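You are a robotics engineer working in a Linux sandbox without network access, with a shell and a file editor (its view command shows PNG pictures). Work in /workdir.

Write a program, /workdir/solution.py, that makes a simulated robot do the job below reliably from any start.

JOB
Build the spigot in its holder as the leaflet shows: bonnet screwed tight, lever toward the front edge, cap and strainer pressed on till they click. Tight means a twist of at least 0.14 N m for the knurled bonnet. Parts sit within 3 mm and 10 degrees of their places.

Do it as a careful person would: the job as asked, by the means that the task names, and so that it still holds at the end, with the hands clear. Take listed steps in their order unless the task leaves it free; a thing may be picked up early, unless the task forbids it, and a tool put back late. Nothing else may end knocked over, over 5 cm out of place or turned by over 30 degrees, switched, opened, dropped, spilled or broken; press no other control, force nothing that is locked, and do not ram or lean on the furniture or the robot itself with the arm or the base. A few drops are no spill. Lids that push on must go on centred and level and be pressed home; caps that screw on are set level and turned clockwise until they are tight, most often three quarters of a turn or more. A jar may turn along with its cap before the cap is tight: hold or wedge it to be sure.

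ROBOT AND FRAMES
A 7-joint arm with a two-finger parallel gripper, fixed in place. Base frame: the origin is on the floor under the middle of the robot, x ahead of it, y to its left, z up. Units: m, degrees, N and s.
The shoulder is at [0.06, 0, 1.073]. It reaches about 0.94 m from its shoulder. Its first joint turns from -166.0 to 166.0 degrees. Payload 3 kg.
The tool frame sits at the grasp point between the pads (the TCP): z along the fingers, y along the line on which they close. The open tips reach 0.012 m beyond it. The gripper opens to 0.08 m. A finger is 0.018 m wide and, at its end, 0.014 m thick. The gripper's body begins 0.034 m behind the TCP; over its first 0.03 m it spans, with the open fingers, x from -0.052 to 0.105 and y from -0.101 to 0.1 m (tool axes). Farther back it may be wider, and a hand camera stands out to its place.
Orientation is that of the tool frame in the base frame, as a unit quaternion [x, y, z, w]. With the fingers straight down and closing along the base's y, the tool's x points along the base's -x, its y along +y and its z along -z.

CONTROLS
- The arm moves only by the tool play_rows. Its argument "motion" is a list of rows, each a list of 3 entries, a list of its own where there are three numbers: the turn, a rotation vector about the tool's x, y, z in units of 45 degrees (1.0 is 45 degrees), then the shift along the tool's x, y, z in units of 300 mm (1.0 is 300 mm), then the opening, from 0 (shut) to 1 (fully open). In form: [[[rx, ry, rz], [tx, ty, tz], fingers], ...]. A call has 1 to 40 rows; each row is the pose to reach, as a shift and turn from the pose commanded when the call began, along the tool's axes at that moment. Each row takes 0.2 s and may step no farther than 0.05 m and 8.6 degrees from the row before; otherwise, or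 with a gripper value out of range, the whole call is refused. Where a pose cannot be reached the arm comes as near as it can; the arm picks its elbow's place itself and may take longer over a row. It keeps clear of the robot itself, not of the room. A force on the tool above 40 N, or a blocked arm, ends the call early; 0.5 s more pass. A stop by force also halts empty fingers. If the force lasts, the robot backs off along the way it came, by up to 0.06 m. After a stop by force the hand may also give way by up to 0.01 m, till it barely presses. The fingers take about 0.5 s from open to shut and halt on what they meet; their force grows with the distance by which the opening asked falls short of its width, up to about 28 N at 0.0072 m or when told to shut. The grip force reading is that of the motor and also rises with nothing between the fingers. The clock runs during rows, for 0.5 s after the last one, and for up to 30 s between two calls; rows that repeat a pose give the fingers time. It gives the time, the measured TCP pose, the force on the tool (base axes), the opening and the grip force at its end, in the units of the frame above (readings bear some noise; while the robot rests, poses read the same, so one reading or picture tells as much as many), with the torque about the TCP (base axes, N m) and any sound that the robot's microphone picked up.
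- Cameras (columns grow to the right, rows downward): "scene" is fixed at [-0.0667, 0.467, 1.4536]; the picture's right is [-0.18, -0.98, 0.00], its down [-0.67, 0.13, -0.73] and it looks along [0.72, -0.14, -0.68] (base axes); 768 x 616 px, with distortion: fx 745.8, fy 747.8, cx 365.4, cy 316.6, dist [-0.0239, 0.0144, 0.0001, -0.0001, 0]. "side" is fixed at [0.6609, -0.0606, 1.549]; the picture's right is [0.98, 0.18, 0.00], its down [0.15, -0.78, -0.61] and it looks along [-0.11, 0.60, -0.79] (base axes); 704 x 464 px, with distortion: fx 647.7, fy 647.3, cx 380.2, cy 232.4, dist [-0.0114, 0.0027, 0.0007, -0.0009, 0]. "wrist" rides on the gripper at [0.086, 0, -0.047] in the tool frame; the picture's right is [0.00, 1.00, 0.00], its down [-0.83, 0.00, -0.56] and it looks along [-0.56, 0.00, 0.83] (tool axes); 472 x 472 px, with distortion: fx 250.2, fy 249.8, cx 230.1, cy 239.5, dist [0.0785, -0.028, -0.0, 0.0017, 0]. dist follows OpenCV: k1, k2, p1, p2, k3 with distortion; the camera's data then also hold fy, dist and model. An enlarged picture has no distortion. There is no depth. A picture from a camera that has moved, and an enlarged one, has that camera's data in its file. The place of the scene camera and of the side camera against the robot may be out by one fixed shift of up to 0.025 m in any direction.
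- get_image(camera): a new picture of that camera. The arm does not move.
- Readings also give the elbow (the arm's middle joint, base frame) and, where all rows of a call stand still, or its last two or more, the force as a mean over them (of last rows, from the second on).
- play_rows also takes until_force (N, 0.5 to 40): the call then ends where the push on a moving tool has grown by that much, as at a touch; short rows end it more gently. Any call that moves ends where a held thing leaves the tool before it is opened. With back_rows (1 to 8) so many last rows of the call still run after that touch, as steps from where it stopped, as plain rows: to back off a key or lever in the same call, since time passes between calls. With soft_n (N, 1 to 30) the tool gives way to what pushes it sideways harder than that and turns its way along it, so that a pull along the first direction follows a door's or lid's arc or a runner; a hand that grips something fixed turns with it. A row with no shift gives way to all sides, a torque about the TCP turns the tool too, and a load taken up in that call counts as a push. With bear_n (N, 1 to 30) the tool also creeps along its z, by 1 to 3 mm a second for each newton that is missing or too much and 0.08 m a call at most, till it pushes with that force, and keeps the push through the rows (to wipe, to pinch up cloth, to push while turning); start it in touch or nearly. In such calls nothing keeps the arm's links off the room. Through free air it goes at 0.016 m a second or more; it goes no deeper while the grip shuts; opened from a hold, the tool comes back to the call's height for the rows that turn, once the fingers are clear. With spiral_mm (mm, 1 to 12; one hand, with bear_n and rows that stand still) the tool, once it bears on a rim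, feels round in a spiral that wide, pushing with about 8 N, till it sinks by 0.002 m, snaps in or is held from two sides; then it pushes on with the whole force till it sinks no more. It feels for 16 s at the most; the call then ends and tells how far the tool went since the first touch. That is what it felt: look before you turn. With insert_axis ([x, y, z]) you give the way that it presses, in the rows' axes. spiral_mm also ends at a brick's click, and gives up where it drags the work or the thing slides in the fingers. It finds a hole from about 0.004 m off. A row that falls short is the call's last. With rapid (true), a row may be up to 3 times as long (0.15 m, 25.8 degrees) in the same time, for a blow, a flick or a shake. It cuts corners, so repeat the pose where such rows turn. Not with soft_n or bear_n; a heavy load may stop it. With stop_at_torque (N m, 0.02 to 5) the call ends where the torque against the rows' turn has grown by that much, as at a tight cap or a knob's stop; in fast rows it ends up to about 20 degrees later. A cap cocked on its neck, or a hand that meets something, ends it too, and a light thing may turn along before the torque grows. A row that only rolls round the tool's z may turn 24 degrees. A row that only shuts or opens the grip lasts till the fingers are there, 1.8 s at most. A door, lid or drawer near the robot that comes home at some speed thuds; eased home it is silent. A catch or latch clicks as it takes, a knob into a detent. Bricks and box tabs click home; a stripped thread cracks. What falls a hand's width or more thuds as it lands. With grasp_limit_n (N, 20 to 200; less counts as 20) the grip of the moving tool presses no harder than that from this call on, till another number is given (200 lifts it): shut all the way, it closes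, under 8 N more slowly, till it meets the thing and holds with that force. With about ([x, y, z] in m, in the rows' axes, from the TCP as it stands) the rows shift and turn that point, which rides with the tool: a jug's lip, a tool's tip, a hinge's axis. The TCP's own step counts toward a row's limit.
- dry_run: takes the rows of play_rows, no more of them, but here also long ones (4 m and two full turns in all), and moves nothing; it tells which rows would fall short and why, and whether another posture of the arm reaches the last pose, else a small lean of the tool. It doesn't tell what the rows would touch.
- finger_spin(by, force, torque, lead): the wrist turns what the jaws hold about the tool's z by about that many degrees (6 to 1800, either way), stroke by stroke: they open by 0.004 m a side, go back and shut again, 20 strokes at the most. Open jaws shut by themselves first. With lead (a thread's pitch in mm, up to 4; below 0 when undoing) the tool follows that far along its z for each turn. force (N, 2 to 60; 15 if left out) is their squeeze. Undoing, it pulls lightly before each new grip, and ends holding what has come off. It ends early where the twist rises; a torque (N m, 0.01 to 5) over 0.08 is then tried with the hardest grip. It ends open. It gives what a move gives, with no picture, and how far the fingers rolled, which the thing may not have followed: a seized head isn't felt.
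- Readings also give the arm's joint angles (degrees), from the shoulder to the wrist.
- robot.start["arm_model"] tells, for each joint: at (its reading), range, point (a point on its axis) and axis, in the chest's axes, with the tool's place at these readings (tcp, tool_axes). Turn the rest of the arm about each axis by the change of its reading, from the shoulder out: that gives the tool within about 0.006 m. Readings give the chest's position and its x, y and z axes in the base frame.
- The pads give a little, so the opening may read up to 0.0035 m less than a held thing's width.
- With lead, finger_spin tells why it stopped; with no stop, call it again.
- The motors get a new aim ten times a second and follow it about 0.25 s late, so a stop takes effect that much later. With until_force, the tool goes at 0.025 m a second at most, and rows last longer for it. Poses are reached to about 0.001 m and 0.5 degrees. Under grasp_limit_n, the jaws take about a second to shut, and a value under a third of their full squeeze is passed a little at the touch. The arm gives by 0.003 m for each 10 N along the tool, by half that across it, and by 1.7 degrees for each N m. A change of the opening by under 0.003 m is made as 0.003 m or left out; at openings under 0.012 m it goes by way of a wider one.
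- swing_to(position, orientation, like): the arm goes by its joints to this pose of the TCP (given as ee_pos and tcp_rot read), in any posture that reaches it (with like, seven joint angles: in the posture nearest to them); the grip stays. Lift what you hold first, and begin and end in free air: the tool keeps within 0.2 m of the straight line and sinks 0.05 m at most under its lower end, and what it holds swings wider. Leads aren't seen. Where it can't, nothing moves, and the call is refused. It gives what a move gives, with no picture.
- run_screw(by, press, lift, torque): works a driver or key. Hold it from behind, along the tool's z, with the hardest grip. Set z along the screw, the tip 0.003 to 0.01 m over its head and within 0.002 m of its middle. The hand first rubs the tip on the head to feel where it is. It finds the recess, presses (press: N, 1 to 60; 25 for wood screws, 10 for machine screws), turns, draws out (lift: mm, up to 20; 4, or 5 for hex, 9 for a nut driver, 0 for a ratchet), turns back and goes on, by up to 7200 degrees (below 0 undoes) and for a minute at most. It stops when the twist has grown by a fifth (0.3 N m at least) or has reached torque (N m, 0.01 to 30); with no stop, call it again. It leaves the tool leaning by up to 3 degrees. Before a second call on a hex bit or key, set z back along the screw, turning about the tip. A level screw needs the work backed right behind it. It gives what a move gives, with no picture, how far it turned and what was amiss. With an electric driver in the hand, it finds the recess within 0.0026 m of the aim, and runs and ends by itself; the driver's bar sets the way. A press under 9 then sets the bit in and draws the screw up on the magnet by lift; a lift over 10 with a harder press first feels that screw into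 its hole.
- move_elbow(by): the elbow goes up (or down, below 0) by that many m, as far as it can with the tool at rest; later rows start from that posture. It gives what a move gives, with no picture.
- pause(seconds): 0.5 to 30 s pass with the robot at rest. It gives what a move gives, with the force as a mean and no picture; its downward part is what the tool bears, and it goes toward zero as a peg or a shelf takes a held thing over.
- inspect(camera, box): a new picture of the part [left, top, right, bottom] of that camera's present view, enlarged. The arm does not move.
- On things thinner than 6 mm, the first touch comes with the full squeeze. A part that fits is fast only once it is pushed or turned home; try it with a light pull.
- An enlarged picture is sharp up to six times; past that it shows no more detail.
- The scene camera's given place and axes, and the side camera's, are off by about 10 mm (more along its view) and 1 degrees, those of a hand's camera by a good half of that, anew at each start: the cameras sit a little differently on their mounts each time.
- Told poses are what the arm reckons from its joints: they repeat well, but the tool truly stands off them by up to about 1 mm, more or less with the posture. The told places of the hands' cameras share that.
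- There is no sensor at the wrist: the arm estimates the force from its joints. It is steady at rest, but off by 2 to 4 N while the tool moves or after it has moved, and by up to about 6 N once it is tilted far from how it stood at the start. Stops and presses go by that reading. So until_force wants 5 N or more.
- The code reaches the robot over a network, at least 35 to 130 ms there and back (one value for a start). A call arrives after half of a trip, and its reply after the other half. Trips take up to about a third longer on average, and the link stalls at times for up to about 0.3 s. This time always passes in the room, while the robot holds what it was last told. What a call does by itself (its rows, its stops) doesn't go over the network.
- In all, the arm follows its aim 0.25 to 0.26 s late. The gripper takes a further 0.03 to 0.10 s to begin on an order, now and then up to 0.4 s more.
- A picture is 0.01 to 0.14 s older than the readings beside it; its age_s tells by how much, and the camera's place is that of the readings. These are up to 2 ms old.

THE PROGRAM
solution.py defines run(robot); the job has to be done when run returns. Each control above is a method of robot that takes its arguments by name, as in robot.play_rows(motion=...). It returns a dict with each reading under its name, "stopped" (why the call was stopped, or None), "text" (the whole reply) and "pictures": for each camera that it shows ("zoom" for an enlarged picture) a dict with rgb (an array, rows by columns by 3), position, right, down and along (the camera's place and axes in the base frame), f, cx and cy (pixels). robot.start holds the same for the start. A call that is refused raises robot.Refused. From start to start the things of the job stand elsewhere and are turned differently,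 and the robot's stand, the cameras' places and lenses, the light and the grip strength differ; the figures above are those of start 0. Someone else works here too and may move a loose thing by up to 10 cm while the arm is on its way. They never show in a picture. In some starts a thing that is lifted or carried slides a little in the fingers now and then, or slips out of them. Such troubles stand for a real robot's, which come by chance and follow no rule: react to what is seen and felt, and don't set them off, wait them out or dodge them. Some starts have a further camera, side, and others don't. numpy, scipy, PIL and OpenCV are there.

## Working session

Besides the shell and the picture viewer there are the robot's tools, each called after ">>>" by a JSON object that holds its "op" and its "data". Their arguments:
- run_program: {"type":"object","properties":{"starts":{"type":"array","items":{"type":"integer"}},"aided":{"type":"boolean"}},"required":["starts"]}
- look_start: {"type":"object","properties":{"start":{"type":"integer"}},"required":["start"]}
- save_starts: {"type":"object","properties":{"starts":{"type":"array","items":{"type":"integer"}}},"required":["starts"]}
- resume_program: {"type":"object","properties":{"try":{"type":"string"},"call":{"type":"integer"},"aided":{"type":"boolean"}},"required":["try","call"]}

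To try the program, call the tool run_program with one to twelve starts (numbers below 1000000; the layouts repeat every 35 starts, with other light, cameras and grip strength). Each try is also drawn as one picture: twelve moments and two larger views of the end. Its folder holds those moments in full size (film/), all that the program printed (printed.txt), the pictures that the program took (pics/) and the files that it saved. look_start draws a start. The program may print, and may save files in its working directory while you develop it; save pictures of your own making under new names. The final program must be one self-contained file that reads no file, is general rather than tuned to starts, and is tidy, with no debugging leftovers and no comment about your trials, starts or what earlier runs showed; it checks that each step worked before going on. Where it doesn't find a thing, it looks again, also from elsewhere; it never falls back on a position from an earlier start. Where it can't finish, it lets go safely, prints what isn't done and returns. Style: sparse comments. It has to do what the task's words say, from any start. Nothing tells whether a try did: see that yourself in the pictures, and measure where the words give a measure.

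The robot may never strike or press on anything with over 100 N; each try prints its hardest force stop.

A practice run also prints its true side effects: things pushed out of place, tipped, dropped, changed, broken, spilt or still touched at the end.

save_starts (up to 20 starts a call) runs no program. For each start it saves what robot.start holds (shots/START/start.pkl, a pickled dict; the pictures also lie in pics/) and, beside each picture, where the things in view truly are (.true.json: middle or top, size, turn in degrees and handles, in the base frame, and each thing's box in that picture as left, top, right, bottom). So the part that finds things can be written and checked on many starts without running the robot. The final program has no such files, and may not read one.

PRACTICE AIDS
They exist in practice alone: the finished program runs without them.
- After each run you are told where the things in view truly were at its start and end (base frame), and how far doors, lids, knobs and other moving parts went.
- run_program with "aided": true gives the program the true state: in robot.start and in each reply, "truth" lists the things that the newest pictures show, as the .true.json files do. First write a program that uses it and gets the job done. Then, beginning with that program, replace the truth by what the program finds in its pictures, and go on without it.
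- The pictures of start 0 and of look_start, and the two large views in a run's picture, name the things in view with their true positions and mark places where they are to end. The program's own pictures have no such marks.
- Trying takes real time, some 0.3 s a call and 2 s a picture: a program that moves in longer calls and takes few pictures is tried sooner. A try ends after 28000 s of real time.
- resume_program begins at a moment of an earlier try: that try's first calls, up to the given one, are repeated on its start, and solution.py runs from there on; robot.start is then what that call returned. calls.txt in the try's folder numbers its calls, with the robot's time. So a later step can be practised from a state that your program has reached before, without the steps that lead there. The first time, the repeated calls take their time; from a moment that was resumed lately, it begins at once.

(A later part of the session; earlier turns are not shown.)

```bash
cd /workdir && cat src/f_find.py src/g_room.py src/h_plan.py
```

```text
# ---------------------------------------------------------------- finding things

RING = np.array([turn(Z, a)[:3, 0] for a in range(0, 360, 20)])


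def tints(view):
    """Redness against blue and against green for each pixel, as logs of ratios, and the log of brightness."""
    r, g, b = np.log(cv2.GaussianBlur(view.rgb.astype(np.float32), (0, 0), 1.0) + 6).transpose(2, 0, 1)
    return r - b, r - g, (r + g + b) / 3


def shares(view, mask, points):
    """For each row of points, the share that falls on a mask."""
    at = view.project(points)
    u, v = np.clip(np.rint(at).astype(int), 0, view.size - 1).transpose(2, 0, 1)
    return (mask[v, u] & view.inside(at)).mean(1)


def peaks(places, score, least, apart, count):
    """The places with the highest scores, keeping apart."""
    score, found = score.copy(), []
    while len(found) < count and score.max(initial=0) > least:
        found.append(places[score.argmax()])
        score[norm(places - found[-1], axis=1) < apart] = 0
    return found


def covered(view, things, margin):
    """Which pixels show one of things, a list of (shape, pose), or lie within margin of it."""
    mask = np.zeros(view.rgb.shape[:2], np.uint8)
    for shape, T in things:
        for corners in shape.hulls:
            at = np.clip(view.project(apply(T, corners)), -3e4, 3e4)
            cv2.fillConvexPoly(mask, cv2.convexHull(at.astype(np.int32)), 1)
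    return cv2.dilate(mask, np.ones((2 * margin + 1,) * 2, np.uint8)) > 0


def holder_spots(view, shoulder):
    """Places in reach where something of the holder's colour and size stands on the bench, the likeliest first."""
    places = np.r_[shoulder[:2], TABLE] + grid((900, 900, 0), 8)
    places = places[(norm(places - shoulder, axis=1) < 950) & view.inside(view.project(places))]
    warmth, redness, light = tints(view)
    brown = (warmth > 0.25) & (redness > 0.17) & (light < np.percentile(light, 90) - 0.45)
    score = shares(view, brown, places[:, None] + np.vstack([22 * RING + 8 * Z, 22 * RING + 45 * Z, 36 * RING + 8 * Z]))
    score *= shares(view, warmth < 0.05, places[:, None] + np.vstack([95 * RING, 125 * RING]))
    return peaks(places, score, 0.15, 70, 3)


def arrow_first(view, holder):
    """The holder's pose, or its half turn: the one that has the blue arrow where the picture shows it."""
    weights = np.array([(2, 1, 1), (1, 2, 1), (1, 1, 2), (4 / 3,) * 3]) / 4
    warmth = tints(view)[0]
    return min((holder, holder @ turn(Z, 180)), key=lambda T: sample(warmth, view.project(apply(T, weights @ ARROW))).mean())


def against_bench(view, holder):
    """The tints of a view less those of the bench round the holder."""
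    at = view.project(apply(holder, grid((250, 150, 0), 10)))
    at = at[view.inside(at)]
    return [tint - (np.median(sample(tint, at)) if len(at) else np.median(tint)) for tint in tints(view)]


def find_leaflet(view, holder):
    """Where the bench's colour gives way to the leaflet's behind the holder: (pose, score)."""
    warmth = against_bench(view, holder)[0]
    poses = np.array([holder @ shift(y=y) @ turn(Z, a) for y in range(100, 340, 4) for a in range(-30, 31, 2)])
    face, front = (np.array([(x, y, z) for x in range(-140, 141, 20) for y, z in row])
                   for row in ([(4, 5), (9, 12)], [(-6, 0), (-16, 0)]))
    face, front = (points @ poses[:, :3, :3].transpose(0, 2, 1) + poses[:, None, :3, 3] for points in (face, front))
    score = shares(view, warmth > 0.22, face) * shares(view, warmth < 0.22, front)
    return poses[score.argmax()], score.max()


def find_bottles(view, holder):
    """Places where a light, round cap stands over a dark shoulder, as seen from above."""
    warmth, _, light = against_bench(view, holder)
    centre = view.on_level(view.centre, holder[2, 3])
    offsets = grid((220, 220, 0), 2)
    places = (centre + offsets)[:, None]
    score = sweep(SHAPES["bottle"], shift(*centre), [view], offsets, 3.5)
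    score *= shares(view, light > 0, places + np.vstack([4 * RING[::3], 10 * RING[::2]]) + 145 * Z)
    score *= shares(view, (warmth > 0.3) & (light < -0.15), places + 18 * RING + 80 * Z)
    return peaks(places[:, 0], score, 0.3, 50, 6)


def part_spots(view, holder, known, least):
    """Places on the bench with edges that none of the known things explains, the likeliest first."""
    u, v = np.rint(view.edge_at).astype(int).T
    edges = np.zeros(view.rgb.shape[:2], np.float32)
    edges[v, u] = np.minimum(view.edge_strength, 0.5)
    explained = covered(view, known, 3)
    places = apply(holder, grid((380, 280, 0), 5) + 14 * Z)
    places = places[view.inside(view.project(places))]
    density = sample(cv2.GaussianBlur(edges * ~explained, (0, 0), 7), view.project(places))
    bench = shares(view, (abs(against_bench(view, holder)[0]) < 0.25) | explained, places[:, None] + np.vstack([45 * RING, 70 * RING]))
    return peaks(places, np.minimum(density, 0.03 + density / 5) * bench ** 2, least, 28, 30)


def calibrate(sightings, pads, holder):
    """The wrist camera's error on its mount and the holder's pose that suit all that the camera saw.

    sightings of the holder and pads, those of the open fingers, are lists of (view, pose)."""
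    terms = []
    for name, seen in ("holder", sightings), ("pads", pads):
        shape = SHAPES[name]
        for view, T in seen:
            stiffness = pull(view, T, *visible(shape, T, view), apply(T, shape.middle), 0.25)[0]
            weight = np.linalg.cholesky(inv(inv(stiffness + 1e-3 * np.eye(6)) + 0.005 * np.eye(6))).T
            terms.append((shape.middle, view.tool, inv(view.pose) @ T, weight, name == "pads"))

    def poses(v):
        return shift(*v[:3]) @ turn(v[3:6]), shift(v[6], v[7], TABLE + v[8]) @ turn(v[9:]) @ turn(Z, heading(holder[:3, 0]))

    def residuals(v):
        error, H = poses(v)
        out = [v[:3] / 6, v[3:6] / 0.6, v[8:11] / (0.7, 0.1, 0.1)]
        for middle, tool, relative, weight, own in terms:
            T, expected = tool @ MOUNT @ error @ relative, tool if own else H
            out.append(weight @ np.r_[apply(T, middle) - apply(expected, middle), rotvec(T @ inv(expected))])
        return np.concatenate(out)

    fit = least_squares(residuals, np.r_[np.zeros(6), holder[:2, 3], np.zeros(4)], loss="soft_l1", f_scale=2)
    return *poses(fit.x), fit.fun[9:].std()


# ---------------------------------------------------------------- keeping clear

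HAND = hand_shape().skin(10)
FINGERS = finger_shape(20).skin(3.5)


def shape_of(name):
    return SHAPES[name.split()[0]]


@cache
def skin_of(name):
    return SHAPES[name].skin(4)


class Room:
    """What stands where, and how near the robot comes to it."""

    def __init__(self, joints):
        self.joints, self.level, self.poses = joints, TABLE, {}

    def clearance(self, points, radius=0.0, ignore=()):
        """The least gap between balls round points and the room, up to 30 mm."""
        least = 30 if "bench" in ignore else min(30, points[:, 2].min() - radius - self.level)
        for name, T in self.poses.items():
            shape = shape_of(name)
            near = norm(points - apply(T, shape.middle), axis=1) < shape.radius + radius + max(least, 0)
            if name not in ignore and near.any():
                least = min(least, shape.distance(apply(inv(T), points[near])).min() - radius)
        return least

    def gap(self, poses, opening, load=None, ignore=(), enough=0.5):
        """The least gap between the room and the robot with its load, which is points in the tool's frame.

        With an opening of None the fingers don't count. Once the gap is below enough, it isn't worked out further."""
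        poses, least = np.array(poses), 30
        fingers = None if opening is None else FINGERS + np.sign(FINGERS) * Y * (opening - 20) / 2
        for points, radius in (HAND, 3), (fingers, 0), (load, 0):
            if points is not None:
                placed = points @ poses[:, :3, :3].transpose(0, 2, 1) + poses[:, None, :3, 3]
                least = min(least, self.clearance(placed.reshape(-1, 3), radius, ignore))
            if least < enough:
                return least
        slack, joints = self.joints.solve(poses)
        elbow, wrist, flange = joints[:, 3], joints[:, 4], poses[:, :3, 3] - 207 * poses[:, :3, 2]
        links = np.vstack([wrist + k * (elbow - wrist) for k in (0, 0.15, 0.3, 0.45, 0.6)] + [(wrist + flange) / 2])
        return min(least, self.clearance(links, 68, ignore)) if slack.min() > 3 else -np.inf

    def route(self, A, B, opening, load=None):
        """The lowest way from A to B that goes up, across and down with room to spare, or None."""
        need = max(min(self.gap([A, B], opening, load, enough=-3), 8) - 1.5, -3)
        for height in min(A[2, 3], B[2, 3]) + np.array([0, 15, 30, 50, 70, 90, 120, 160, 210, 280]):
            up, over = (shift(z=max(height - T[2, 3], 0)) @ T for T in (A, B))
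            across = [up] + self.joints.path(up, over, 15)
            upright = self.joints.path(A, up, 15) + self.joints.path(over, B, 15)
            if self.gap(across, opening, load, enough=12) > 12 and self.gap(upright, opening, load, enough=need) > need:
                legs = [self.joints.path(a, b, 30) for a, b in ((A, up), (up, over), (over, B)) if not np.allclose(a, b)]
                return [T for leg in legs for T in leg + leg[-1:]][:-1] or [B]
        return None


# ---------------------------------------------------------------- grasps

class Grip(NamedTuple):
    """A place where a part can be pinched: how wide it is there, where along its y, and from which sides."""
    width: float
    y: float = 0.0
    turns: tuple = tuple(range(0, 360, 15))


class Part(NamedTuple):
    """Where a part goes and how it is held. It goes in along its own -z."""
    base: str               # what it goes into or onto
    seat: np.ndarray        # its pose in the base's frame
    period: int             # the turn about its z that leaves it alike; 0 for any
    mouth: float            # it meets the base this far from its seat,
    caught: float           # can't fall off from here on
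    drop: float             # and is let go here
    grips: list
    floor: float = -99.0    # the fingers keep above this height on it
    pads: float = -99.0     # and their middle above this one
    force: float = 8.0      # the push with which it is put in


class Press(NamedTuple):
    """How the fingertips push a part home."""
    top: float              # the height on it that they bear on
    opening: float
    force: float
    aside: float = 0.0      # the tool's offset from its axis
    leaves: float = 0.0     # how far from its seat the fingers meet the base


class Hold(NamedTuple):
    lying: np.ndarray       # the part's pose, or one that looks alike
    grasp: np.ndarray       # the tool's pose in that frame
    width: float


PARTS = dict(
    body=Part("holder", shift(z=FLOOR), 360, 22, 5, 0, [Grip(34.1, 0, (0, 15, 30, 150, 165, 180, 195, 210, 330, 345))], 23.2),
    liner=Part("body", shift(z=4), 90, 32, 28.8, 17.5, [Grip(26.0)], 16, force=13),
    core=Part("liner", np.eye(4), 180, 32, 14, 0, [Grip(10.0)], 34.2),
    seal=Part("core", shift(z=32.4), 0, 36, 19, 6.5, [Grip(25.7)], -5),
    bonnet=Part("body", shift(z=27.5), 0, 43, 7.8, 6, [Grip(42.0)], 7.5),
    lever=Part("core", shift(z=44.6), 360, 22, 7, 0,
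               [Grip(19.9, 0, (90, 270)), Grip(12, -23, (90, 270)), Grip(61.9, -21.1, (0, 180)), Grip(12, -40, (90, 270))], 1.6),
    cap=Part("core", shift(z=57.0), 0, 10, 4.5, 1.5, [Grip(17.0)], 2),
    gasket=Part("body", SHANK @ shift(z=30.1), 0, 35, 26, 19, [Grip(31.8)], pads=0),
    strainer=Part("body", SHANK @ shift(z=47), 0, 16, 9, 0, [Grip(23.0)], pads=13, force=13))
PRESSES = dict(
    liner=[Press(30, 13, 26, leaves=1.5), Press(30, 16, 26, aside=18)],
    seal=[Press(2.35, 13, 24)], cap=[Press(14.9, 0, 34)], gasket=[Press(3.05, 20, 10)], strainer=[Press(40, 0, 32)])
CLICKING = "cap", "strainer"

SIDE, OVER = turn(Y, 90), turn(X, 180)
RESTING = {name: [shift(z=-apply(T, SHAPES[name].corners)[:, 2].min()) @ T for T in ways] for name, ways in dict(
    body=[np.eye(4), turn(X, 90), turn(X, -90), OVER], liner=[np.eye(4), SIDE, OVER], core=[np.eye(4), SIDE],
    seal=[np.eye(4)], bonnet=[np.eye(4), SIDE, OVER], lever=[np.eye(4), SIDE, inv(SIDE)], cap=[np.eye(4), SIDE, OVER],
    gasket=[np.eye(4), SIDE], strainer=[SIDE, np.eye(4), OVER]).items()}
ON_REST = dict(seal=[shift(0, 56, 14.85)], gasket=[shift(z=21) @ SIDE],
               strainer=[shift(0, -56, 17) @ turn(Z, a) @ shift(x=-5) @ turn(Y, 93) @ shift(z=-20) for a in (0, 180)])

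TILTS = [k * a for a in (10, 20, 28, 34, 40, 45, 52, 60, 70, 80, 90, 100, 110, 120, 135, 150, 165) for k in (1, -1)] + [0, 180]
OFF_CENTRE = [(0, 0), (0, -2), (0, -3.5), (0, -5), (4.5, 0), (-4.5, 0), (4.5, -2.5), (-4.5, -2.5)]
YAWS = [turn(Z, a) for a in range(0, 360, 20)]
PAD = 3.3       # the pads' middle lies this far beyond the TCP
PLAY = 8.0      # the fingers open this much wider than a part
HOVER = 5.0     # a part waits this far from the mouth of its base
BACK = shift(z=-45)


@cache
def touch(floor, azimuth, tilt, pads=-99.0):
    """The tool's pose, in a part's frame, with the pads astride its z and the fingers' lowest corner at floor."""
    reach = 8.7 * abs(np.cos(np.radians(tilt))) + 9 * abs(np.sin(np.radians(tilt)))
    return turn(Z, azimuth) @ shift(z=max(floor + reach, pads)) @ DOWN @ turn(Y, tilt) @ shift(z=-PAD)


def cheapest(costs, extra):
    """The index with the least costs[k] + extra(k), or None. extra is slow and never below 0."""
    best, least = None, np.inf
    for k in np.argsort(costs):
        if costs[k] >= least:
            break
        cost = costs[k] + extra(k)
        if cost < least:
            best, least = k, cost
    return best


def drops(part):
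    """Where a part may be let go, each with a cost."""
    return [(part.drop + k * (part.caught - 1 - part.drop), 2 * k) for k in (0, 0.5, 1)]


class Planner:
    """Chooses how to hold a part, so that the hand has room both where it lies and where it goes."""

    def __init__(self, room):
        self.room = room

    def costs(self, poses):
        """How awkward each tool pose is for the arm."""
        poses = np.reshape(poses, (-1, 4, 4))
        lean, cost = np.degrees(np.arccos(np.clip(-poses[:, 2, 2], -1, 1))), np.full(len(poses), np.inf)
        fair = np.flatnonzero((lean < 63) & (abs(poses[:, 2, 1]) < 0.72))
        if len(fair):
            slack = self.room.joints.solve(poses[fair])[0]
            roll = np.array([self.room.joints.roll(T) for T in poses[fair]])
            cost[fair] = (lean[fair] / 20) ** 1.5 + ((roll + 40) / 110) ** 2 + np.maximum(25 - slack, 0) / 7
            cost[fair[slack < 5]] = np.inf
        return cost

    def pick_cost(self, name, tool, width):
        """The cost of taking a part from the bench, or of leaving it there."""
        way = [tool @ shift(z=-d) for d in (0, 12, 25, 45)]
        if self.room.gap(way, width + PLAY) < 0.7 or self.room.gap([tool, shift(z=20) @ tool], width - 2, ignore=(name,)) < 0.7:
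            return np.inf
        return max(8 - self.room.gap(way, width + PLAY, ignore=(name, "bench", "rest")), 0) / 2

    def place_cost(self, name, tool, width, axis):
        """The cost of bringing a part along axis toward its seat, where the tool has that pose, and where to let go."""
        part = PARTS[name]
        for drop, cost in drops(part):
            way = [shift(*d * axis) @ tool for d in np.linspace(drop, part.mouth + HOVER, 5)]
            away = [way[0] @ shift(z=-d) for d in (0, 10, 25, 45)]
            if self.room.gap(way, width, ignore=(name,)) > 0.5 and self.room.gap(away, width + PLAY, ignore=(name,)) > 0.5:
                sightline = apply(way[0], np.linspace(1, 0.6, 6)[:, None] * MOUNT[:3, 3])
                tight = max(8 - self.room.gap(way, None, ignore=(name,)), 0) + max(14 - self.room.clearance(sightline, ignore=(name,)), 0)
                return cost + tight / 3, drop
        return np.inf, None

    def holds(self, name, lying, tool):
        """All the ways to hold a part that the arm can reach, and their costs from where the tool is."""
        part = PARTS[name]
        alike = [lying, lying @ OVER] if name in ("seal", "gasket") else [lying]
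        ways = [(Hold(T, shift(y=grip.y) @ touch(part.floor, a, t, part.pads), grip.width), 1.5 * rank)
                for T in alike for rank, grip in enumerate(part.grips) for a in grip.turns for t in TILTS]
        costs = self.costs([hold.lying @ hold.grasp for hold, _ in ways])
        for (hold, rank), cost in zip(ways, costs):
            if cost < np.inf:
                elsewhere = np.trace((hold.lying @ hold.grasp)[:3, :3].T @ tool[:3, :3]) < 2.93
                yield hold, cost + rank + 0.6 * elsewhere

    def choose(self, name, lying, tool, ends, end_cost):
        """The best hold on a part for taking it to any of the poses ends(hold) at end_cost(pose, tool, width), or None."""
        holds, options = list(self.holds(name, lying, tool)), {}
        pairs = [(k, T) for k, (hold, _) in enumerate(holds) for T in ends(hold)]
        if not pairs:
            return None
        keys = [((T @ holds[k][0].grasp).round(2) + 0.0).tobytes() for k, T in pairs]
        tools = {key: T @ holds[k][0].grasp for key, (k, T) in zip(keys, pairs)}
        places = dict(zip(tools, self.costs(list(tools.values()))))
        costs = np.array([holds[k][1] + places[key] for key, (k, _) in zip(keys, pairs)])

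        def moved(i):
            hold, (x, z) = holds[pairs[i // len(OFF_CENTRE)][0]][0], OFF_CENTRE[i % len(OFF_CENTRE)]
            return hold._replace(grasp=hold.grasp @ shift(x, 0, z))

        def extra(i):
            (k, T), way, hold = pairs[i // len(OFF_CENTRE)], i % len(OFF_CENTRE), moved(i)
            if (k, way) not in options:
                options[k, way] = self.pick_cost(name, hold.lying @ hold.grasp, hold.width)
            key = keys[i // len(OFF_CENTRE)], way
            if options[k, way] < np.inf and key not in options:
                options[key] = end_cost(T, T @ hold.grasp, hold.width)
            return options[k, way] + options.get(key, 0)

        best = cheapest((costs[:, None] + abs(np.array(OFF_CENTRE)).sum(1) / 3).ravel(), extra)
        return None if best is None else moved(best)

    def plan(self, name, lying, seat, tool):
        """The hold by which a part goes straight to its seat, or None."""
        seats = [seat @ turn(Z, a) for a in range(0, 360, PARTS[name].period or 15)]
        return self.choose(name, lying, tool, lambda hold: seats, lambda T, end, width: self.place_cost(name, end, width, seat[:3, 2])[0])

    def deliver(self, name, seat, held, width):
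        """For a part that is held so: the best of the poses alike to seat and where to let go, or None."""
        seats = [seat @ turn(Z, a) for a in range(0, 360, PARTS[name].period or 5)]
        place = cache(lambda k: self.place_cost(name, seats[k] @ inv(held), width, seat[:3, 2]))
        best = cheapest(self.costs([T @ inv(held) for T in seats]), lambda k: place(k)[0])
        return None if best is None else (seats[best], place(best)[1])

    def free_spots(self, name):
        """Places on the bench with room all round."""
        room = self.room
        places = apply(room.poses["holder"], grid((160, 120, 0), 20) - 25 * Y)
        others = [shape_of(other).distance(apply(inv(T), places + 5 * Z)) for other, T in room.poses.items() if other != name]
        reach = norm((places - room.joints.shoulder)[:, :2], axis=1)
        score = np.minimum(np.min(others, 0), 80) - np.maximum(abs(reach - 560) - 90, 0) / 3
        score[norm(places - room.poses["holder"][:3, 3], axis=1) < 110] -= 40
        return peaks(places, score + 100, 0, 60, 2)

    def rests(self, name, grasp, spots):
        """The poses in which a part that is held so can be left on one of the spots."""
        ways = [RESTING[name][0]]
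        if name not in ("body", "lever", "seal", "gasket"):
            ways += [max((T @ turn(Z, a) for a in range(0, 360, 15)), key=lambda P: -(P @ grasp)[2, 2] - abs((P @ grasp)[2, 1]))
                     for T in RESTING[name][1:2]]
        ways = [turn(Z, -heading((T @ grasp)[:3, 1])) @ T for T in ways if (T @ grasp)[2, 2] < -0.45]
        return [shift(*spot) @ R @ T for spot in spots for R in YAWS for T in ways]

    def rest_cost(self, name, T, tool, width):
        way = [tool @ shift(z=-d) for d in (0, 12, 25, 45)] + [shift(z=25) @ tool]
        if self.room.gap(way, width + PLAY, ignore=(name,)) < 0.5:
            return np.inf
        return max(15 - self.room.gap(way, width + PLAY, ignore=(name, "bench")), 0) / 2 + 8 * (abs(T[2, 2] - RESTING[name][0][2, 2]) > 0.5)

    def plan_aside(self, name, lying, tool):
        """The hold by which a part is moved to a free spot, or None."""
        spots = self.free_spots(name)
        return self.choose(name, lying, tool, lambda hold: self.rests(name, hold.grasp, spots), partial(self.rest_cost, name))

    def leave(self, name, held, width):
        """Where a part that is held so can be set down, or None."""
        rests = self.rests(name, inv(held), self.free_spots(name))
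        tools = [T @ inv(held) for T in rests]
        best = cheapest(self.costs(tools), lambda k: self.rest_cost(name, rests[k], tools[k], width))
        return None if best is None else rests[best]

    def plan_shift(self, name, lying, goal, tool):
        """The hold by which a part on the holder is eased to a pose close by, or None."""
        def cost(T, end, width):
            return 0 if self.room.gap([end, end @ shift(z=-20), end @ BACK], width + PLAY, ignore=(name,)) > 0.7 else np.inf

        return self.choose(name, lying, tool, lambda hold: [goal], cost)

    def pressing(self, name, press, seat, short):
        """The tool's pose when it has pushed a part, now short of its seat, as far as that press goes, or None."""
        tools = [seat @ touch(press.top + press.leaves, a, t) @ shift(y=press.aside) for a in range(0, 360, 15) for t in TILTS if abs(t) <= 90]
        ignore = (name, PARTS[name].base) if press.aside else (name,)

        def extra(k):
            way = [shift(*d * seat[:3, 2]) @ tools[k] for d in np.linspace(1.5, short + 4, 3)]
            gap = self.room.gap(way + [way[-1] @ BACK, way[-1] @ shift(z=-20)], press.opening, ignore=ignore)
            return np.inf if gap < 0.5 else max(1.5 - gap, 0) * 2

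        best = cheapest(self.costs(tools), extra)
        return None if best is None else tools[best]


def hemmed_in(room, tool):
    """The parts that would be out of the hand's way to their seats by the time that their turn comes."""
    future = Room(room.joints)
    future.level, future.poses = room.level, dict(room.poses)
    for name, part in PARTS.items():
        seat = future.poses[part.base] @ part.seat
        if name in future.poses and Planner(future).plan(name, future.poses[name], seat, tool) is None:
            yield name
        future.poses[name] = seat
```

```bash
cd /workdir && cat src/i_bench.py
```

```text
# ---------------------------------------------------------------- looking about

class Unfinished(Exception):
    """The job can't go on."""


    """A step went wrong and is worth another try."""


FOUND = 0.45    # the share of a thing's edges that a picture must show


class Bench:
    """Looks the bench over and keeps track of what is where."""

    def __init__(self, robot):
        self.arm = Arm(robot)
        self.room = Room(self.arm.joints)
        self.poses = self.room.poses
        self.built, self.doubts, self.fallen, self.last_seen = [], [], set(), {}
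        self.holding, self.held = None, None

    def aimed(self, point, distance, roll, tilt):
        """The tool pose whose camera looks at a point from a distance, with the last joint near roll."""
        T = turn(Z, heading(point - self.arm.joints.shoulder) - roll) @ DOWN @ turn(Y, tilt)
        camera = T @ MOUNT
        return shift(*(point - distance * camera[:3, 2] - camera[:3, 3])) @ T

    def go(self, goal):
        """Travels to a pose. False if there is no clear way or the arm doesn't get there."""
        arm = self.arm
        load = apply(self.held, skin_of(self.holding)) if self.holding else None
        way = self.room.route(arm.aim, goal, max(arm.opening, arm.asked), load)
        if way is None: note("   no route", arm.aim, goal)
        if way is None or arm.follow(way):
            return False
        return norm(arm.tool[:3, 3] - goal[:3, 3]) < 4 and norm(rotvec(goal @ inv(arm.tool))) < 2

    def overlook(self, point, tilts=(34, 42, 50, 58, 66), rolls=(-160, -130)):
        """A wide picture of the bench round a point, from above all that stands there; None if out of reach."""
        arm = self.arm
        goals = [self.aimed(point, 405 / np.cos(np.radians(tilt - 34)), roll, tilt) for tilt in tilts for roll in rolls]
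        for goal, slack in zip(goals, arm.joints.solve(goals)[0]):
            if slack > 12:
                arm.asked = 80
                if not ("leaflet" in self.poses and self.go(goal)):
                    rise = shift(z=max(TABLE + 310 - arm.aim[2, 3], 0)) @ arm.aim
                    arm.follow(arm.joints.path(arm.aim, rise, 40))
                    arm.follow(arm.joints.path(arm.aim, goal, 40))
                return arm.look(point, 2000)
        return None

    def others(self, name):
        things = [(shape_of(other), T) for other, T in self.poses.items() if other != name]
        if self.holding not in (None, name):
            things.append((SHAPES[self.holding], self.arm.tool @ self.held))
        return things

    def sight(self, name, T, size=None):
        """A close picture of a thing, which knows what may hide parts of it."""
        shape = shape_of(name)
        middle = apply(T, shape.middle)
        view = self.arm.look(middle, size or min(2 * shape.radius + 14, 190))
        view.screens = [(finger_shape(self.arm.opening), view.tool, 0.3)]
        view.screens += [(other, P, -0.1) for other, P in self.others(name)
                         if norm(apply(P, other.middle) - middle) < other.radius + shape.radius + 40]
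        note("   sight", name, view, [(shape, T)])
        return view

    def vantage_points(self):
        """Where the holder seems to be in the fixed cameras' pictures, and then all round the robot."""
        shoulder = self.arm.joints.shoulder
        for camera, picture in self.arm.robot.start["pictures"].items():
            if camera != "wrist":
                yield from holder_spots(View(picture, told_pose(picture)), shoulder)[:2]
        for bearing in (0, 45, 90, -45, -90):
            yield apply(turn(Z, bearing), 600 * X) + (shoulder[0], shoulder[1], TABLE)

    def find_holder(self):
        for point in self.vantage_points():
            overview = self.overlook(point, (58, 66))
            for spot in holder_spots(overview, self.arm.joints.shoulder)[:2] if overview else ():
                view = self.sight("holder", shift(*spot), 190)
                guesses = [shift(*spot) @ turn(Z, yaw) for yaw in range(0, 180, 10)]
                T, score = search(SHAPES["holder"], guesses, [view], (30, 30, 0), 3, (30, 30, 10, 1, 1, 20))
                note("holder", T, score)
                if score > 0.55:
                    self.poses["holder"] = arrow_first(view, T)
                    self.sightings, self.pads, self.leaflet_score = [(view, self.poses["holder"])], [], 0.3
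                    self.learn_camera()
                    overview.pose = self.arm.camera(overview.tool)
                    return self.note_leaflet(overview)
        raise Unfinished("the holder was not found")

    def learn_camera(self):
        """Works out how the wrist camera sits on its mount from the open fingers and the views of the holder so far."""
        arm = self.arm
        if not self.pads:
            views = [arm.look(apply(arm.tool, (5, y, -4)), 52) for y in (-50, 50)]
            T, score = search(SHAPES["pads"], [arm.tool], views, (15, 15, 15), 1.5, (10, 10, 10, 1, 1, 1))
            self.pads = [(view, T) for view in views] * bool(score > 0.6)
        arm.eye_error, self.poses["holder"], misfit = calibrate(self.sightings, self.pads, self.poses["holder"])
        self.room.level = self.poses["holder"][2, 3]
        note("calibration", len(self.sightings), len(self.pads), arm.eye_error, self.poses["holder"], misfit)
        return misfit

    def circle(self, point, count):
        """Takes the camera round a point, and yields at so many places."""
        for roll, tilt, distance in (-150, 25, 200), (-60, 5, 180), (40, 5, 190), (-100, 15, 220), (0, 20, 230), (-20, 34, 260):
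            goal, self.arm.asked = self.aimed(point, distance, roll, tilt), 80
            if count and self.room.gap([goal], 80) > 15 and self.go(goal):
                count -= 1
                yield

    def circle_holder(self):
        """Close views of the holder from several sides make that exact."""
        for _ in self.circle(apply(self.poses["holder"], SHAPES["holder"].middle), 6):
            view = self.sight("holder", self.poses["holder"], 135)
            T, score = search(SHAPES["holder"], [self.poses["holder"]], [view], (6, 6, 4), 2, (10, 10, 10, 2, 2, 2), keep=2)
            if score > FOUND:
                self.sightings.append((view, T))
                if self.learn_camera() < 2.5 and len(self.sightings) > 3:
                    return
        raise Unfinished("the wrist camera could not be matched to the holder")

    def note_leaflet(self, overview):
        T, score = find_leaflet(overview, self.poses["holder"])
        if score > self.leaflet_score:
            self.poses["leaflet"], self.leaflet_score = T, score

    def note_bottles(self, overview):
        for place in find_bottles(overview, self.poses["holder"]):
            known = [name for name, T in self.poses.items() if "bottle" in name and norm(T[:3, 3] - place) < 30]
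            self.poses[known[0] if known else f"bottle {place.round()}"] = shift(*place)

    def find_rest(self, overview):
        """The rest, and whichever of its parts are still wanted and lie on it."""
        shape, centre = SHAPES["rest"], overview.on_level(overview.centre, self.room.level)
        slack, before = (10, 10, 0.3, 0, 0, 10), self.poses.get("rest")
        T = before
        if T is None or refine(shape, T, [overview], slack, (3, 1.5))[1] < FOUND:
            T = search(shape, [shift(*centre) @ turn(Z, a) for a in range(0, 180, 6)], [overview], (300, 300, 0), 5, slack)[0]
        view = self.sight("rest", T)
        view.screens = view.screens[:1]
        T, score = search(shape, [T], [view], (6, 6, 0), 2, slack)
        note("rest", T, score)
        if score < 0.55 or norm(T[:3, 3] - self.poses["holder"][:3, 3]) > 330:
            return
        redness = tints(view)[1]
        self.poses["rest"] = T = max((T, T @ turn(Z, 180)), key=lambda P: P[:3, 0] @ before[:3, 0] if before is not None else
                                     sample(redness, view.project(apply(P, 9.5 * RING + (0, 56, 17.2)))).mean())
        for name, places in ON_REST.items():
            if name not in self.built and (name not in self.poses or before is None or abs(T - before).max() > 3):
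                view = self.sight(name, T @ places[0], 75)
                P, score = search(SHAPES[name], [T @ P for P in places], [view], (5, 5, 0), 1.5, (5, 5, 0.7, 3, 3, 3))
                note(name, "on rest", inv(T) @ P, score)
                if score > FOUND:
                    self.poses[name] = P

    def identify(self, spot, names):
        """Takes a close picture of a spot and notes which of the named parts is there."""
        foot = shift(spot[0], spot[1], self.room.level)
        view, best = self.sight("body", foot @ shift(z=-10), 150), (0, None, None)
        for name in names:
            shape = SHAPES[name]
            for T in RESTING[name][:None if name in self.fallen else 1]:
                T = shift(*-apply(T, shape.middle) * (1, 1, 0)) @ T
                round_from_above = abs(T[2, 2]) > 0.9 and name not in ("body", "lever")
                yaws = range(0, PARTS[name].period or 1, 15) if round_from_above else range(0, 360, 10)
                T, score = search(shape, [foot @ turn(Z, a) @ T for a in yaws], [view], (36, 36, 0), 2, (10, 10, 0.7, 1, 1, 15))
                best = max(best, (score, name, T), key=lambda item: item[0])
        score, name, T = best
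        note("spot", inv(self.poses["holder"]) @ foot, name, score, view, [(SHAPES[name], T)] if name else [])
        if score > FOUND:
            self.poses[name] = T

    def survey(self, near=None):
        """Looks the bench over till every part is found: first round near, if that is given, or else on both sides."""
        points = apply(self.poses["holder"], [(140, -50, 0), (-200, -10, 0), (0, -140, 0), (0, 90, 0), (220, 40, 0)])
        stations = [(point, (-160, -130)) for point in points] + [(point, (-20, -60)) for point in points[:3]]
        if near is not None:
            stations.insert(0, (np.r_[near[:2], self.room.level], (-160, -130)))
        for k, (point, rolls) in enumerate(stations):
            overview, tried = self.overlook(point, rolls=rolls), []
            if not overview:
                continue
            self.note_leaflet(overview)
            self.note_bottles(overview)
            if any(name not in self.poses for name in ON_REST):
                self.find_rest(overview)
            while (missing := [name for name in PARTS if name not in self.poses]) and len(tried) < 9 + k:
                known = self.others(None) + [(finger_shape(80), overview.tool)]
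                spots = [spot for spot in part_spots(overview, self.poses["holder"], known, 0.012 if k == 0 else 0.004)
                         if all(norm(spot - other) > 22 for other in tried)]
                if not spots:
                    break
                tried.append(spots[0])
                self.identify(spots[0], missing)
            if not missing and (near is not None or k > 0):
                return
            if k > 1:
                self.fallen.update(missing)
        note("survey failed", missing)
```

```bash
cd /workdir && cat src/j_job.py
```

```text
# ---------------------------------------------------------------- taking and leaving parts

class Hands(Bench):

    def __init__(self, robot):
        super().__init__(robot)
        self.planner, self.width = Planner(self.room), 0.0

    def confirm(self, name, extent):
        """Looks closely at a part where it is thought to lie; it is forgotten if it isn't there."""
        shape, T = SHAPES[name], self.poses[name]
        view = self.sight(name, T, 2 * shape.radius + 2 * extent + 6)
        wobble = 0.2 if abs(T[2, 2]) > 0.999 else 3
        T = search(shape, [T], [view], (extent, extent, 0), 1.5, (5, 5, 0.5, wobble, wobble, 6))[0]
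        if name in ("liner", "core"):
            T = max((T @ turn(Z, a) for a in range(0, PARTS[name].period, 5)), key=lambda P: support(shape, P, [view]))
        T, score = refine(shape, T, [view], (0.5, 0.5, 0.2, 0.3, 0.3, 3), (0.5, 0.25), axes=T[:3, :3])
        note(name, "lies", T, score, "change", inv(self.poses[name]) @ T, view, [(shape, T)])
        self.poses[name] = T
        if score < 0.36:
            self.last_seen[name] = self.poses.pop(name)[:3, 3]
            raise Again(f"the {name} is not where it was")

    def in_hand(self):
        """Measures how the part sits in the fingers."""
        arm, name = self.arm, self.holding
        if arm.opening < self.width - 6:
            self.lose()
        shape = gasket_shape(arm.opening + 0.3) if name == "gasket" else SHAPES[name]
        view = self.sight(name, arm.tool @ self.held, 2 * shape.radius + 20)
        axes, slack = view.tool[:3, :3], (2, 0.3, 2, 1, 4, 1.5)
        T, score = refine(shape, view.tool @ self.held, [view], slack, (2.5, 1.5, 0.8, 0.4, 0.25), axes=axes)
        if score < FOUND:
            slid = [view.tool @ turn(Y, a) @ self.held for a in range(-30, 31, 6)]
            T, score = max((T, score), search(shape, slid, [view], (10, 10, 10), 2, (3, 3, 3, 4, 4, 4)), key=lambda fit: fit[1])
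        note("in hand", inv(view.tool) @ T, score, "change", (inv(view.tool) @ T - self.held)[:3, 3], rotvec(inv(view.tool) @ T @ inv(self.held)), "open", arm.opening, arm.reply["grasp_force"], view, [(shape, T)])
        if score > 0.3:
            self.held = inv(view.tool) @ T
        elif arm.reply["grasp_force"] < 1.5:
            self.lose()

    def lose(self):
        name, self.holding = self.holding, None
        self.fallen.add(name)
        self.last_seen[name] = self.arm.tool[:3, 3]
        raise Again(f"the {name} has left the fingers")

    def grasp(self, name, choose):
        """Shuts the fingers on a part by the hold that choose(its pose) gives. False if that gives none."""
        arm = self.arm
        for attempt in range(5):
            hold = choose(self.poses[name])
            if hold is None:
                return False
            self.poses[name], self.width, tool = hold.lying, hold.width, hold.lying @ hold.grasp
            note(name, "plan lean %.0f roll %.0f" % (between(-Z, tool[:3, 2]), arm.joints.roll(tool)), "G", hold.grasp, hold.width)
            off = inv(arm.tool) @ tool @ BACK
            if attempt and norm(off[:3, 3]) < 12 and norm(rotvec(off)) < 16:
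                break
            arm.asked = self.width + PLAY
            if not self.go(tool @ BACK):
                raise Again(f"the way to the {name} is not clear")
            self.confirm(name, 8)
        arm.asked = self.width + PLAY
        arm.move(tool @ BACK)
        try:
            if arm.move(tool @ shift(z=-12), 8, until_force=8):
                raise Again(f"the fingers met something above the {name}")
            self.confirm(name, 3)
            if arm.move(shift(*(self.poses[name] - hold.lying)[:3, 3]) @ tool, 4, until_force=8):
                raise Again(f"the fingers met something beside the {name}")
        except Again:
            arm.move(tool @ BACK)
            raise
        self.holding, self.held = name, inv(arm.tool) @ self.poses.pop(name)
        if name == "gasket":
            self.held = self.held @ turn(Z, heading(self.held[1, :3]) - 90)
        arm.grip(self.width - 0.6 if name == "gasket" else 0)
        return True

    def lift(self):
        self.arm.move(shift(z=25) @ self.arm.aim, 8)
        self.in_hand()

    def let_go(self):
        arm = self.arm
        arm.ease()
        self.poses[self.holding], self.holding = arm.tool @ self.held, None
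        arm.grip(self.width + PLAY)
        arm.move(arm.aim @ BACK, 12)

    def set_down(self):
        """Leaves the held part on a free spot of the bench."""
        arm, name = self.arm, self.holding
        for _ in range(4):
            T, before = self.planner.leave(name, self.held, self.width), self.held
            note(name, "set down at", None if T is None else inv(self.poses["holder"]) @ T)
            if T is None:
                break
            arrived = self.go(shift(z=20) @ T @ inv(self.held))
            self.in_hand()
            if arrived and abs(self.held - before).max() < 1:
                arm.move(shift(z=-0.3) @ T @ inv(self.held), 3, loaded=True, until_force=6)
                return self.let_go()
        raise Unfinished(f"there is no room to set the {name} down")

    def move_aside(self, name):
        if self.grasp(name, lambda T: self.planner.plan_aside(name, T, self.arm.tool)):
            self.lift()
            self.set_down()
            return True
        return False


# ---------------------------------------------------------------- the job

class Job(Hands):

    def seat(self, name):
        return self.poses[PARTS[name].base] @ PARTS[name].seat

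    def remeasure(self, name, slack, followers, size):
        """Fits a thing on the holder afresh; its followers are taken to have moved with it."""
        T = self.poses[name]
        view = self.sight(name, T, size)
        P, score = refine(SHAPES[name], T, [view], slack, (2.5, 1.5, 0.8, 0.4, 0.25)[2 * (slack[0] < 1):], axes=T[:3, :3])
        note("   again", name, inv(T) @ P, score, view, [(SHAPES[name], P)])
        if score > 0.35:
            for other in {name, *followers}:
                self.poses[other] = P @ inv(T) @ self.poses[other]

    def check_base(self, name):
        self.remeasure("holder", (0.6, 0.6, 0.6, 0, 0, 0), self.built, 125)
        if self.built:
            self.remeasure("body", (1.5, 0.5, 0.05, 0, 0, 1.5), self.built, 110)
        if PARTS[name].base == "core" and "cap" not in self.built:
            self.remeasure("core", (0.4, 0.4, 0.05, 0.3, 0.3, 2), (), 75)

    def insert(self):
        """Brings the held part to its base and in, and lets it go there."""
        arm, name = self.arm, self.holding
        part = PARTS[name]
        for attempt in range(5):
            way = self.planner.deliver(name, self.seat(name), self.held, self.width)
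            if way is None:
                break
            relative, drop = inv(self.poses[part.base]) @ way[0], way[1]

            def tool_at(short):
                return self.poses[part.base] @ relative @ shift(z=short) @ inv(self.held)

            note(name, "deliver lean %.0f roll %.0f drop %.1f" % (between(-Z, tool_at(0)[:3, 2]), arm.joints.roll(tool_at(0)), drop))
            hover, before = tool_at(part.mouth + HOVER), self.held
            perch = tool_at(part.mouth + 16) @ shift(y=-22 if attempt % 2 else 22)
            arrived = self.go(perch if self.room.gap(arm.joints.path(hover, perch, 8), self.width) > 5 else hover)
            self.in_hand()
            if not arrived or abs(self.held - before).max() > 2:
                continue
            self.check_base(name)
            arm.move(tool_at(part.mouth + HOVER))
            self.in_hand()
            arm.settle(tool_at(part.mouth + 3))
            arm.clicked = False
            arm.move(tool_at(drop - 0.5), 2.5, loaded=True, until_force=part.force)
            self.in_hand()
            off = inv(self.poses[part.base] @ relative) @ arm.tool @ self.held
            note(name, "inserted", off, arm.force, arm.clicked)
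            if off[2, 3] < part.caught:
                return self.let_go()
            arm.move(tool_at(part.mouth + HOVER), 5)
            self.in_hand()
        self.set_down()
        raise Again(f"the {name} would not go in")

    def shortfall(self, name):
        """How far a part on the holder is from its seat, as seen from here; None if it isn't to be seen there."""
        self.check_base(name)
        part, shape, seat = PARTS[name], SHAPES[name], self.seat(name)
        seat = seat @ turn(Z, heading((inv(seat) @ self.poses.get(name, seat))[:3, 0]))
        view = self.sight(name, seat @ shift(z=part.caught / 2), 2 * shape.radius + part.caught + 14)
        guesses = [seat @ shift(z=z) for z in np.arange(0, part.caught + 3, 1.5)]
        scores = [sweep(shape, T, [view], grid((1.5, 1.5, 0), 0.75), 1.2).max() for T in guesses]
        slack = (0.7, 0.7, 2, 2, 2, 4 if part.period else 0)
        T, score = max((refine(shape, guesses[k], [view], slack, axes=seat[:3, :3]) for k in np.argsort(scores)[-3:]),
                       key=lambda fit: fit[1])
        note(name, "on base", inv(self.seat(name)) @ T, score, view, [(shape, T)])
        if score < FOUND:
            return None
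        self.poses[name] = T
        if name not in self.built:
            self.built.append(name)
        return (inv(seat) @ T)[2, 3]

    def measure(self, name):
        """The same, from other sides too if need be."""
        short = self.shortfall(name)
        for _ in self.circle(apply(self.seat(name), SHAPES[name].middle), 3) if short is None else ():
            if (short := self.shortfall(name)) is not None:
                break
        if short is None:
            self.built = [other for other in self.built if other != name]
            self.poses.pop(name, None)
            self.fallen.add(name)
            raise Again(f"the {name} is not on its base")
        return short

    def press(self, name, press, short, force):
        """Pushes a part toward its seat with the fingertips."""
        arm, base = self.arm, PARTS[name].base
        end = self.planner.pressing(name, press, self.seat(name), short)
        if end is None:
            raise Unfinished(f"there is no room to press the {name} home")
        note(name, "press lean %.0f roll %.0f" % (between(-Z, end[:3, 2]), arm.joints.roll(end)))
        relative, way, arm.asked = inv(self.poses[base]) @ end, -self.seat(name)[:3, 2], press.opening
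        before = shift(*-(short - press.leaves + 4) * way)
        if self.go(before @ end @ BACK):
            self.check_base(name)
            end = self.poses[base] @ relative
            arm.move(before @ end, 10, until_force=8)
            arm.push(end, way, force, 0.5 if press.aside else 4, name in CLICKING)
            arm.move(before @ end, 8)
            arm.move(before @ end @ BACK, 15)

    def press_home(self, name, short):
        for press in PRESSES[name]:
            for harder in (0, 9, 18, 18):
                if short < press.leaves + 0.7 and (self.arm.clicked or name not in CLICKING):
                    break
                self.press(name, press, short, press.force + harder)
                short = self.measure(name)
        if name in CLICKING and not self.arm.clicked:
            self.doubts.append(f"the {name} was not heard to click")
        return short

    def screw(self, short):
        """Turns the bonnet down till it is tight."""
        arm = self.arm
        for _ in range(5):
            tools = [self.seat("bonnet") @ shift(z=short) @ touch(PARTS["bonnet"].floor, a, 0) for a in range(0, 360, 10)]
            tool, before = tools[int(np.argmin(self.planner.costs(tools)))], self.poses["body"]
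            arm.asked = PARTS["bonnet"].grips[0].width + PLAY
            if not self.go(tool @ BACK):
                continue
            self.check_base("bonnet")
            stuck = arm.move(shift(*(self.poses["body"] - before)[:3, 3]) @ tool, 8, until_force=8)
            tight = not stuck and any(arm.spin(720, 0.27, 2) for _ in range(3))
            arm.move(arm.aim @ BACK, 12)
            short = self.measure("bonnet")
            if tight and short < 1:
                return short
        raise Unfinished("the bonnet is not tight")

    def read_core(self):
        """The bonnet may have dragged the core round."""
        view = self.sight("core", self.poses["core"] @ shift(z=20), 45)
        guesses = [self.poses["body"] @ PARTS["liner"].seat @ turn(Z, a) for a in range(-90, 90, 6)]
        fits = [refine(SHAPES["core"], T, [view], (0.6, 0.6, 0.2, 0.3, 0.3, 3), (0.8, 0.4, 0.25)) for T in guesses]
        self.poses["core"], score = max(fits, key=lambda fit: fit[1])
        note("core after bonnet", inv(self.poses["holder"]) @ self.poses["core"], score, np.array([10 * f[1] for f in fits]), view, [(SHAPES["core"], self.poses["core"])])

    def yaw(self, name):
        return heading((inv(self.poses["holder"]) @ self.poses[name])[:3, 0])

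    def point_lever(self):
        """Turns the lever toward the front edge; it has some play on the core, so it first goes a little farther."""
        for _ in range(3):
            yaw = self.yaw("lever")
            note("lever yaw", yaw, "core", self.yaw("core"), truths(self.arm, "bonnet", "core", "lever", "seal"))
            if abs(yaw) < 4 or not self.grasp("lever", lambda T: self.planner.plan_shift("lever", T, T @ turn(Z, -yaw), self.arm.tool)):
                return
            start, past = self.arm.tool @ self.held, -yaw - 5 * np.sign(yaw)
            pivot = shift(*start[:3, 3])
            angles = [*np.linspace(0, past, int(abs(past) / 4) + 2), past, -yaw, -yaw]
            self.arm.follow([pivot @ turn(Z, a) @ inv(pivot) @ start @ inv(self.held) for a in angles], loaded=True)
            note("   turned", self.arm.force, np.array(self.arm.reply["moment"]) * 100)
            self.let_go()
            self.poses["core"] = self.poses["core"] @ turn(Z, -self.yaw("core"))
            self.measure("lever")

    def centre_body(self):
        """The pushes along the shank leave the body at one end of its play in the holder; the strainer draws it back."""
        for _ in range(3):
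            self.check_base("strainer")
            change = self.seat("body") @ inv(self.poses["body"])
            note("body off", inv(self.seat("body")) @ self.poses["body"])
            if abs(apply(change, [self.poses[name][:3, 3] for name in PARTS]) - [self.poses[name][:3, 3] for name in PARTS]).max() < 1.2:
                return
            if not self.grasp("strainer", lambda T: self.planner.plan_shift("strainer", T, change @ T, self.arm.tool)):
                return
            goal = self.seat("body") @ PARTS["strainer"].seat
            goal = goal @ turn(Z, heading((inv(goal) @ self.arm.tool @ self.held)[:3, 0]))
            self.arm.move(shift(*(goal - self.arm.tool @ self.held)[:3, 3] * (1, 1, 0)) @ self.arm.aim, 1, until_force=8)
            self.let_go()
            for name in self.built:
                self.poses[name] = self.poses[name] if name == "strainer" else change @ self.poses[name]

    def locate(self, name):
        """Finds a part that has gone astray, on its base or on the bench."""
        if name in self.fallen and norm((self.last_seen.get(name, 0) - self.seat(name)[:3, 3])[:2]) < 60:
            for _ in self.circle(apply(self.seat(name), SHAPES[name].middle), 2):
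                if self.shortfall(name) is not None:
                    return
        self.survey(self.last_seen.get(name))
        if name not in self.poses:
            raise Unfinished(f"the {name} was not found")

    def fit(self, name):
        """One step of the leaflet."""
        if name not in self.poses:
            self.locate(name)
        if name not in self.built:
            if not self.grasp(name, lambda T: self.planner.plan(name, T, self.seat(name), self.arm.tool)):
                if not self.move_aside(name):
                    raise Unfinished(f"the {name} can't be reached")
                raise Again(f"the {name} had to be set down first")
            self.lift()
            self.insert()
        short = self.measure(name)
        if name in PRESSES:
            short = self.press_home(name, short)
        elif name == "bonnet":
            short = self.screw(short)
            self.read_core()
        elif name == "lever":
            self.point_lever()
        if short > 2:
            raise Unfinished(f"the {name} did not go home")

    def persist(self, step, *arguments):
        for _ in range(8):
            try:
                return step(*arguments)
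            except Again as trouble:
                note("AGAIN", trouble)
                reason = str(trouble)
        raise Unfinished(reason)

    def make_room(self, name):
        if name not in self.poses:
            self.locate(name)
        self.move_aside(name)

    def prepare(self):
        self.find_holder()
        self.survey()
        self.circle_holder()
        for name in list(hemmed_in(self.room, self.arm.tool)):
            note("hemmed in", name)
            self.persist(self.make_room, name)
        note("DONE", "prepare")

    def build(self):
        for name in PARTS:
            if name not in self.built:
                self.persist(self.fit, name)
                note("DONE", name)
        self.persist(self.centre_body)

    def withdraw(self):
        arm = self.arm
        if self.holding:
            with suppress(Again, Unfinished):
                self.set_down()
        self.go(shift(z=max(self.room.level + 220 - arm.aim[2, 3], 0)) @ arm.aim)
```

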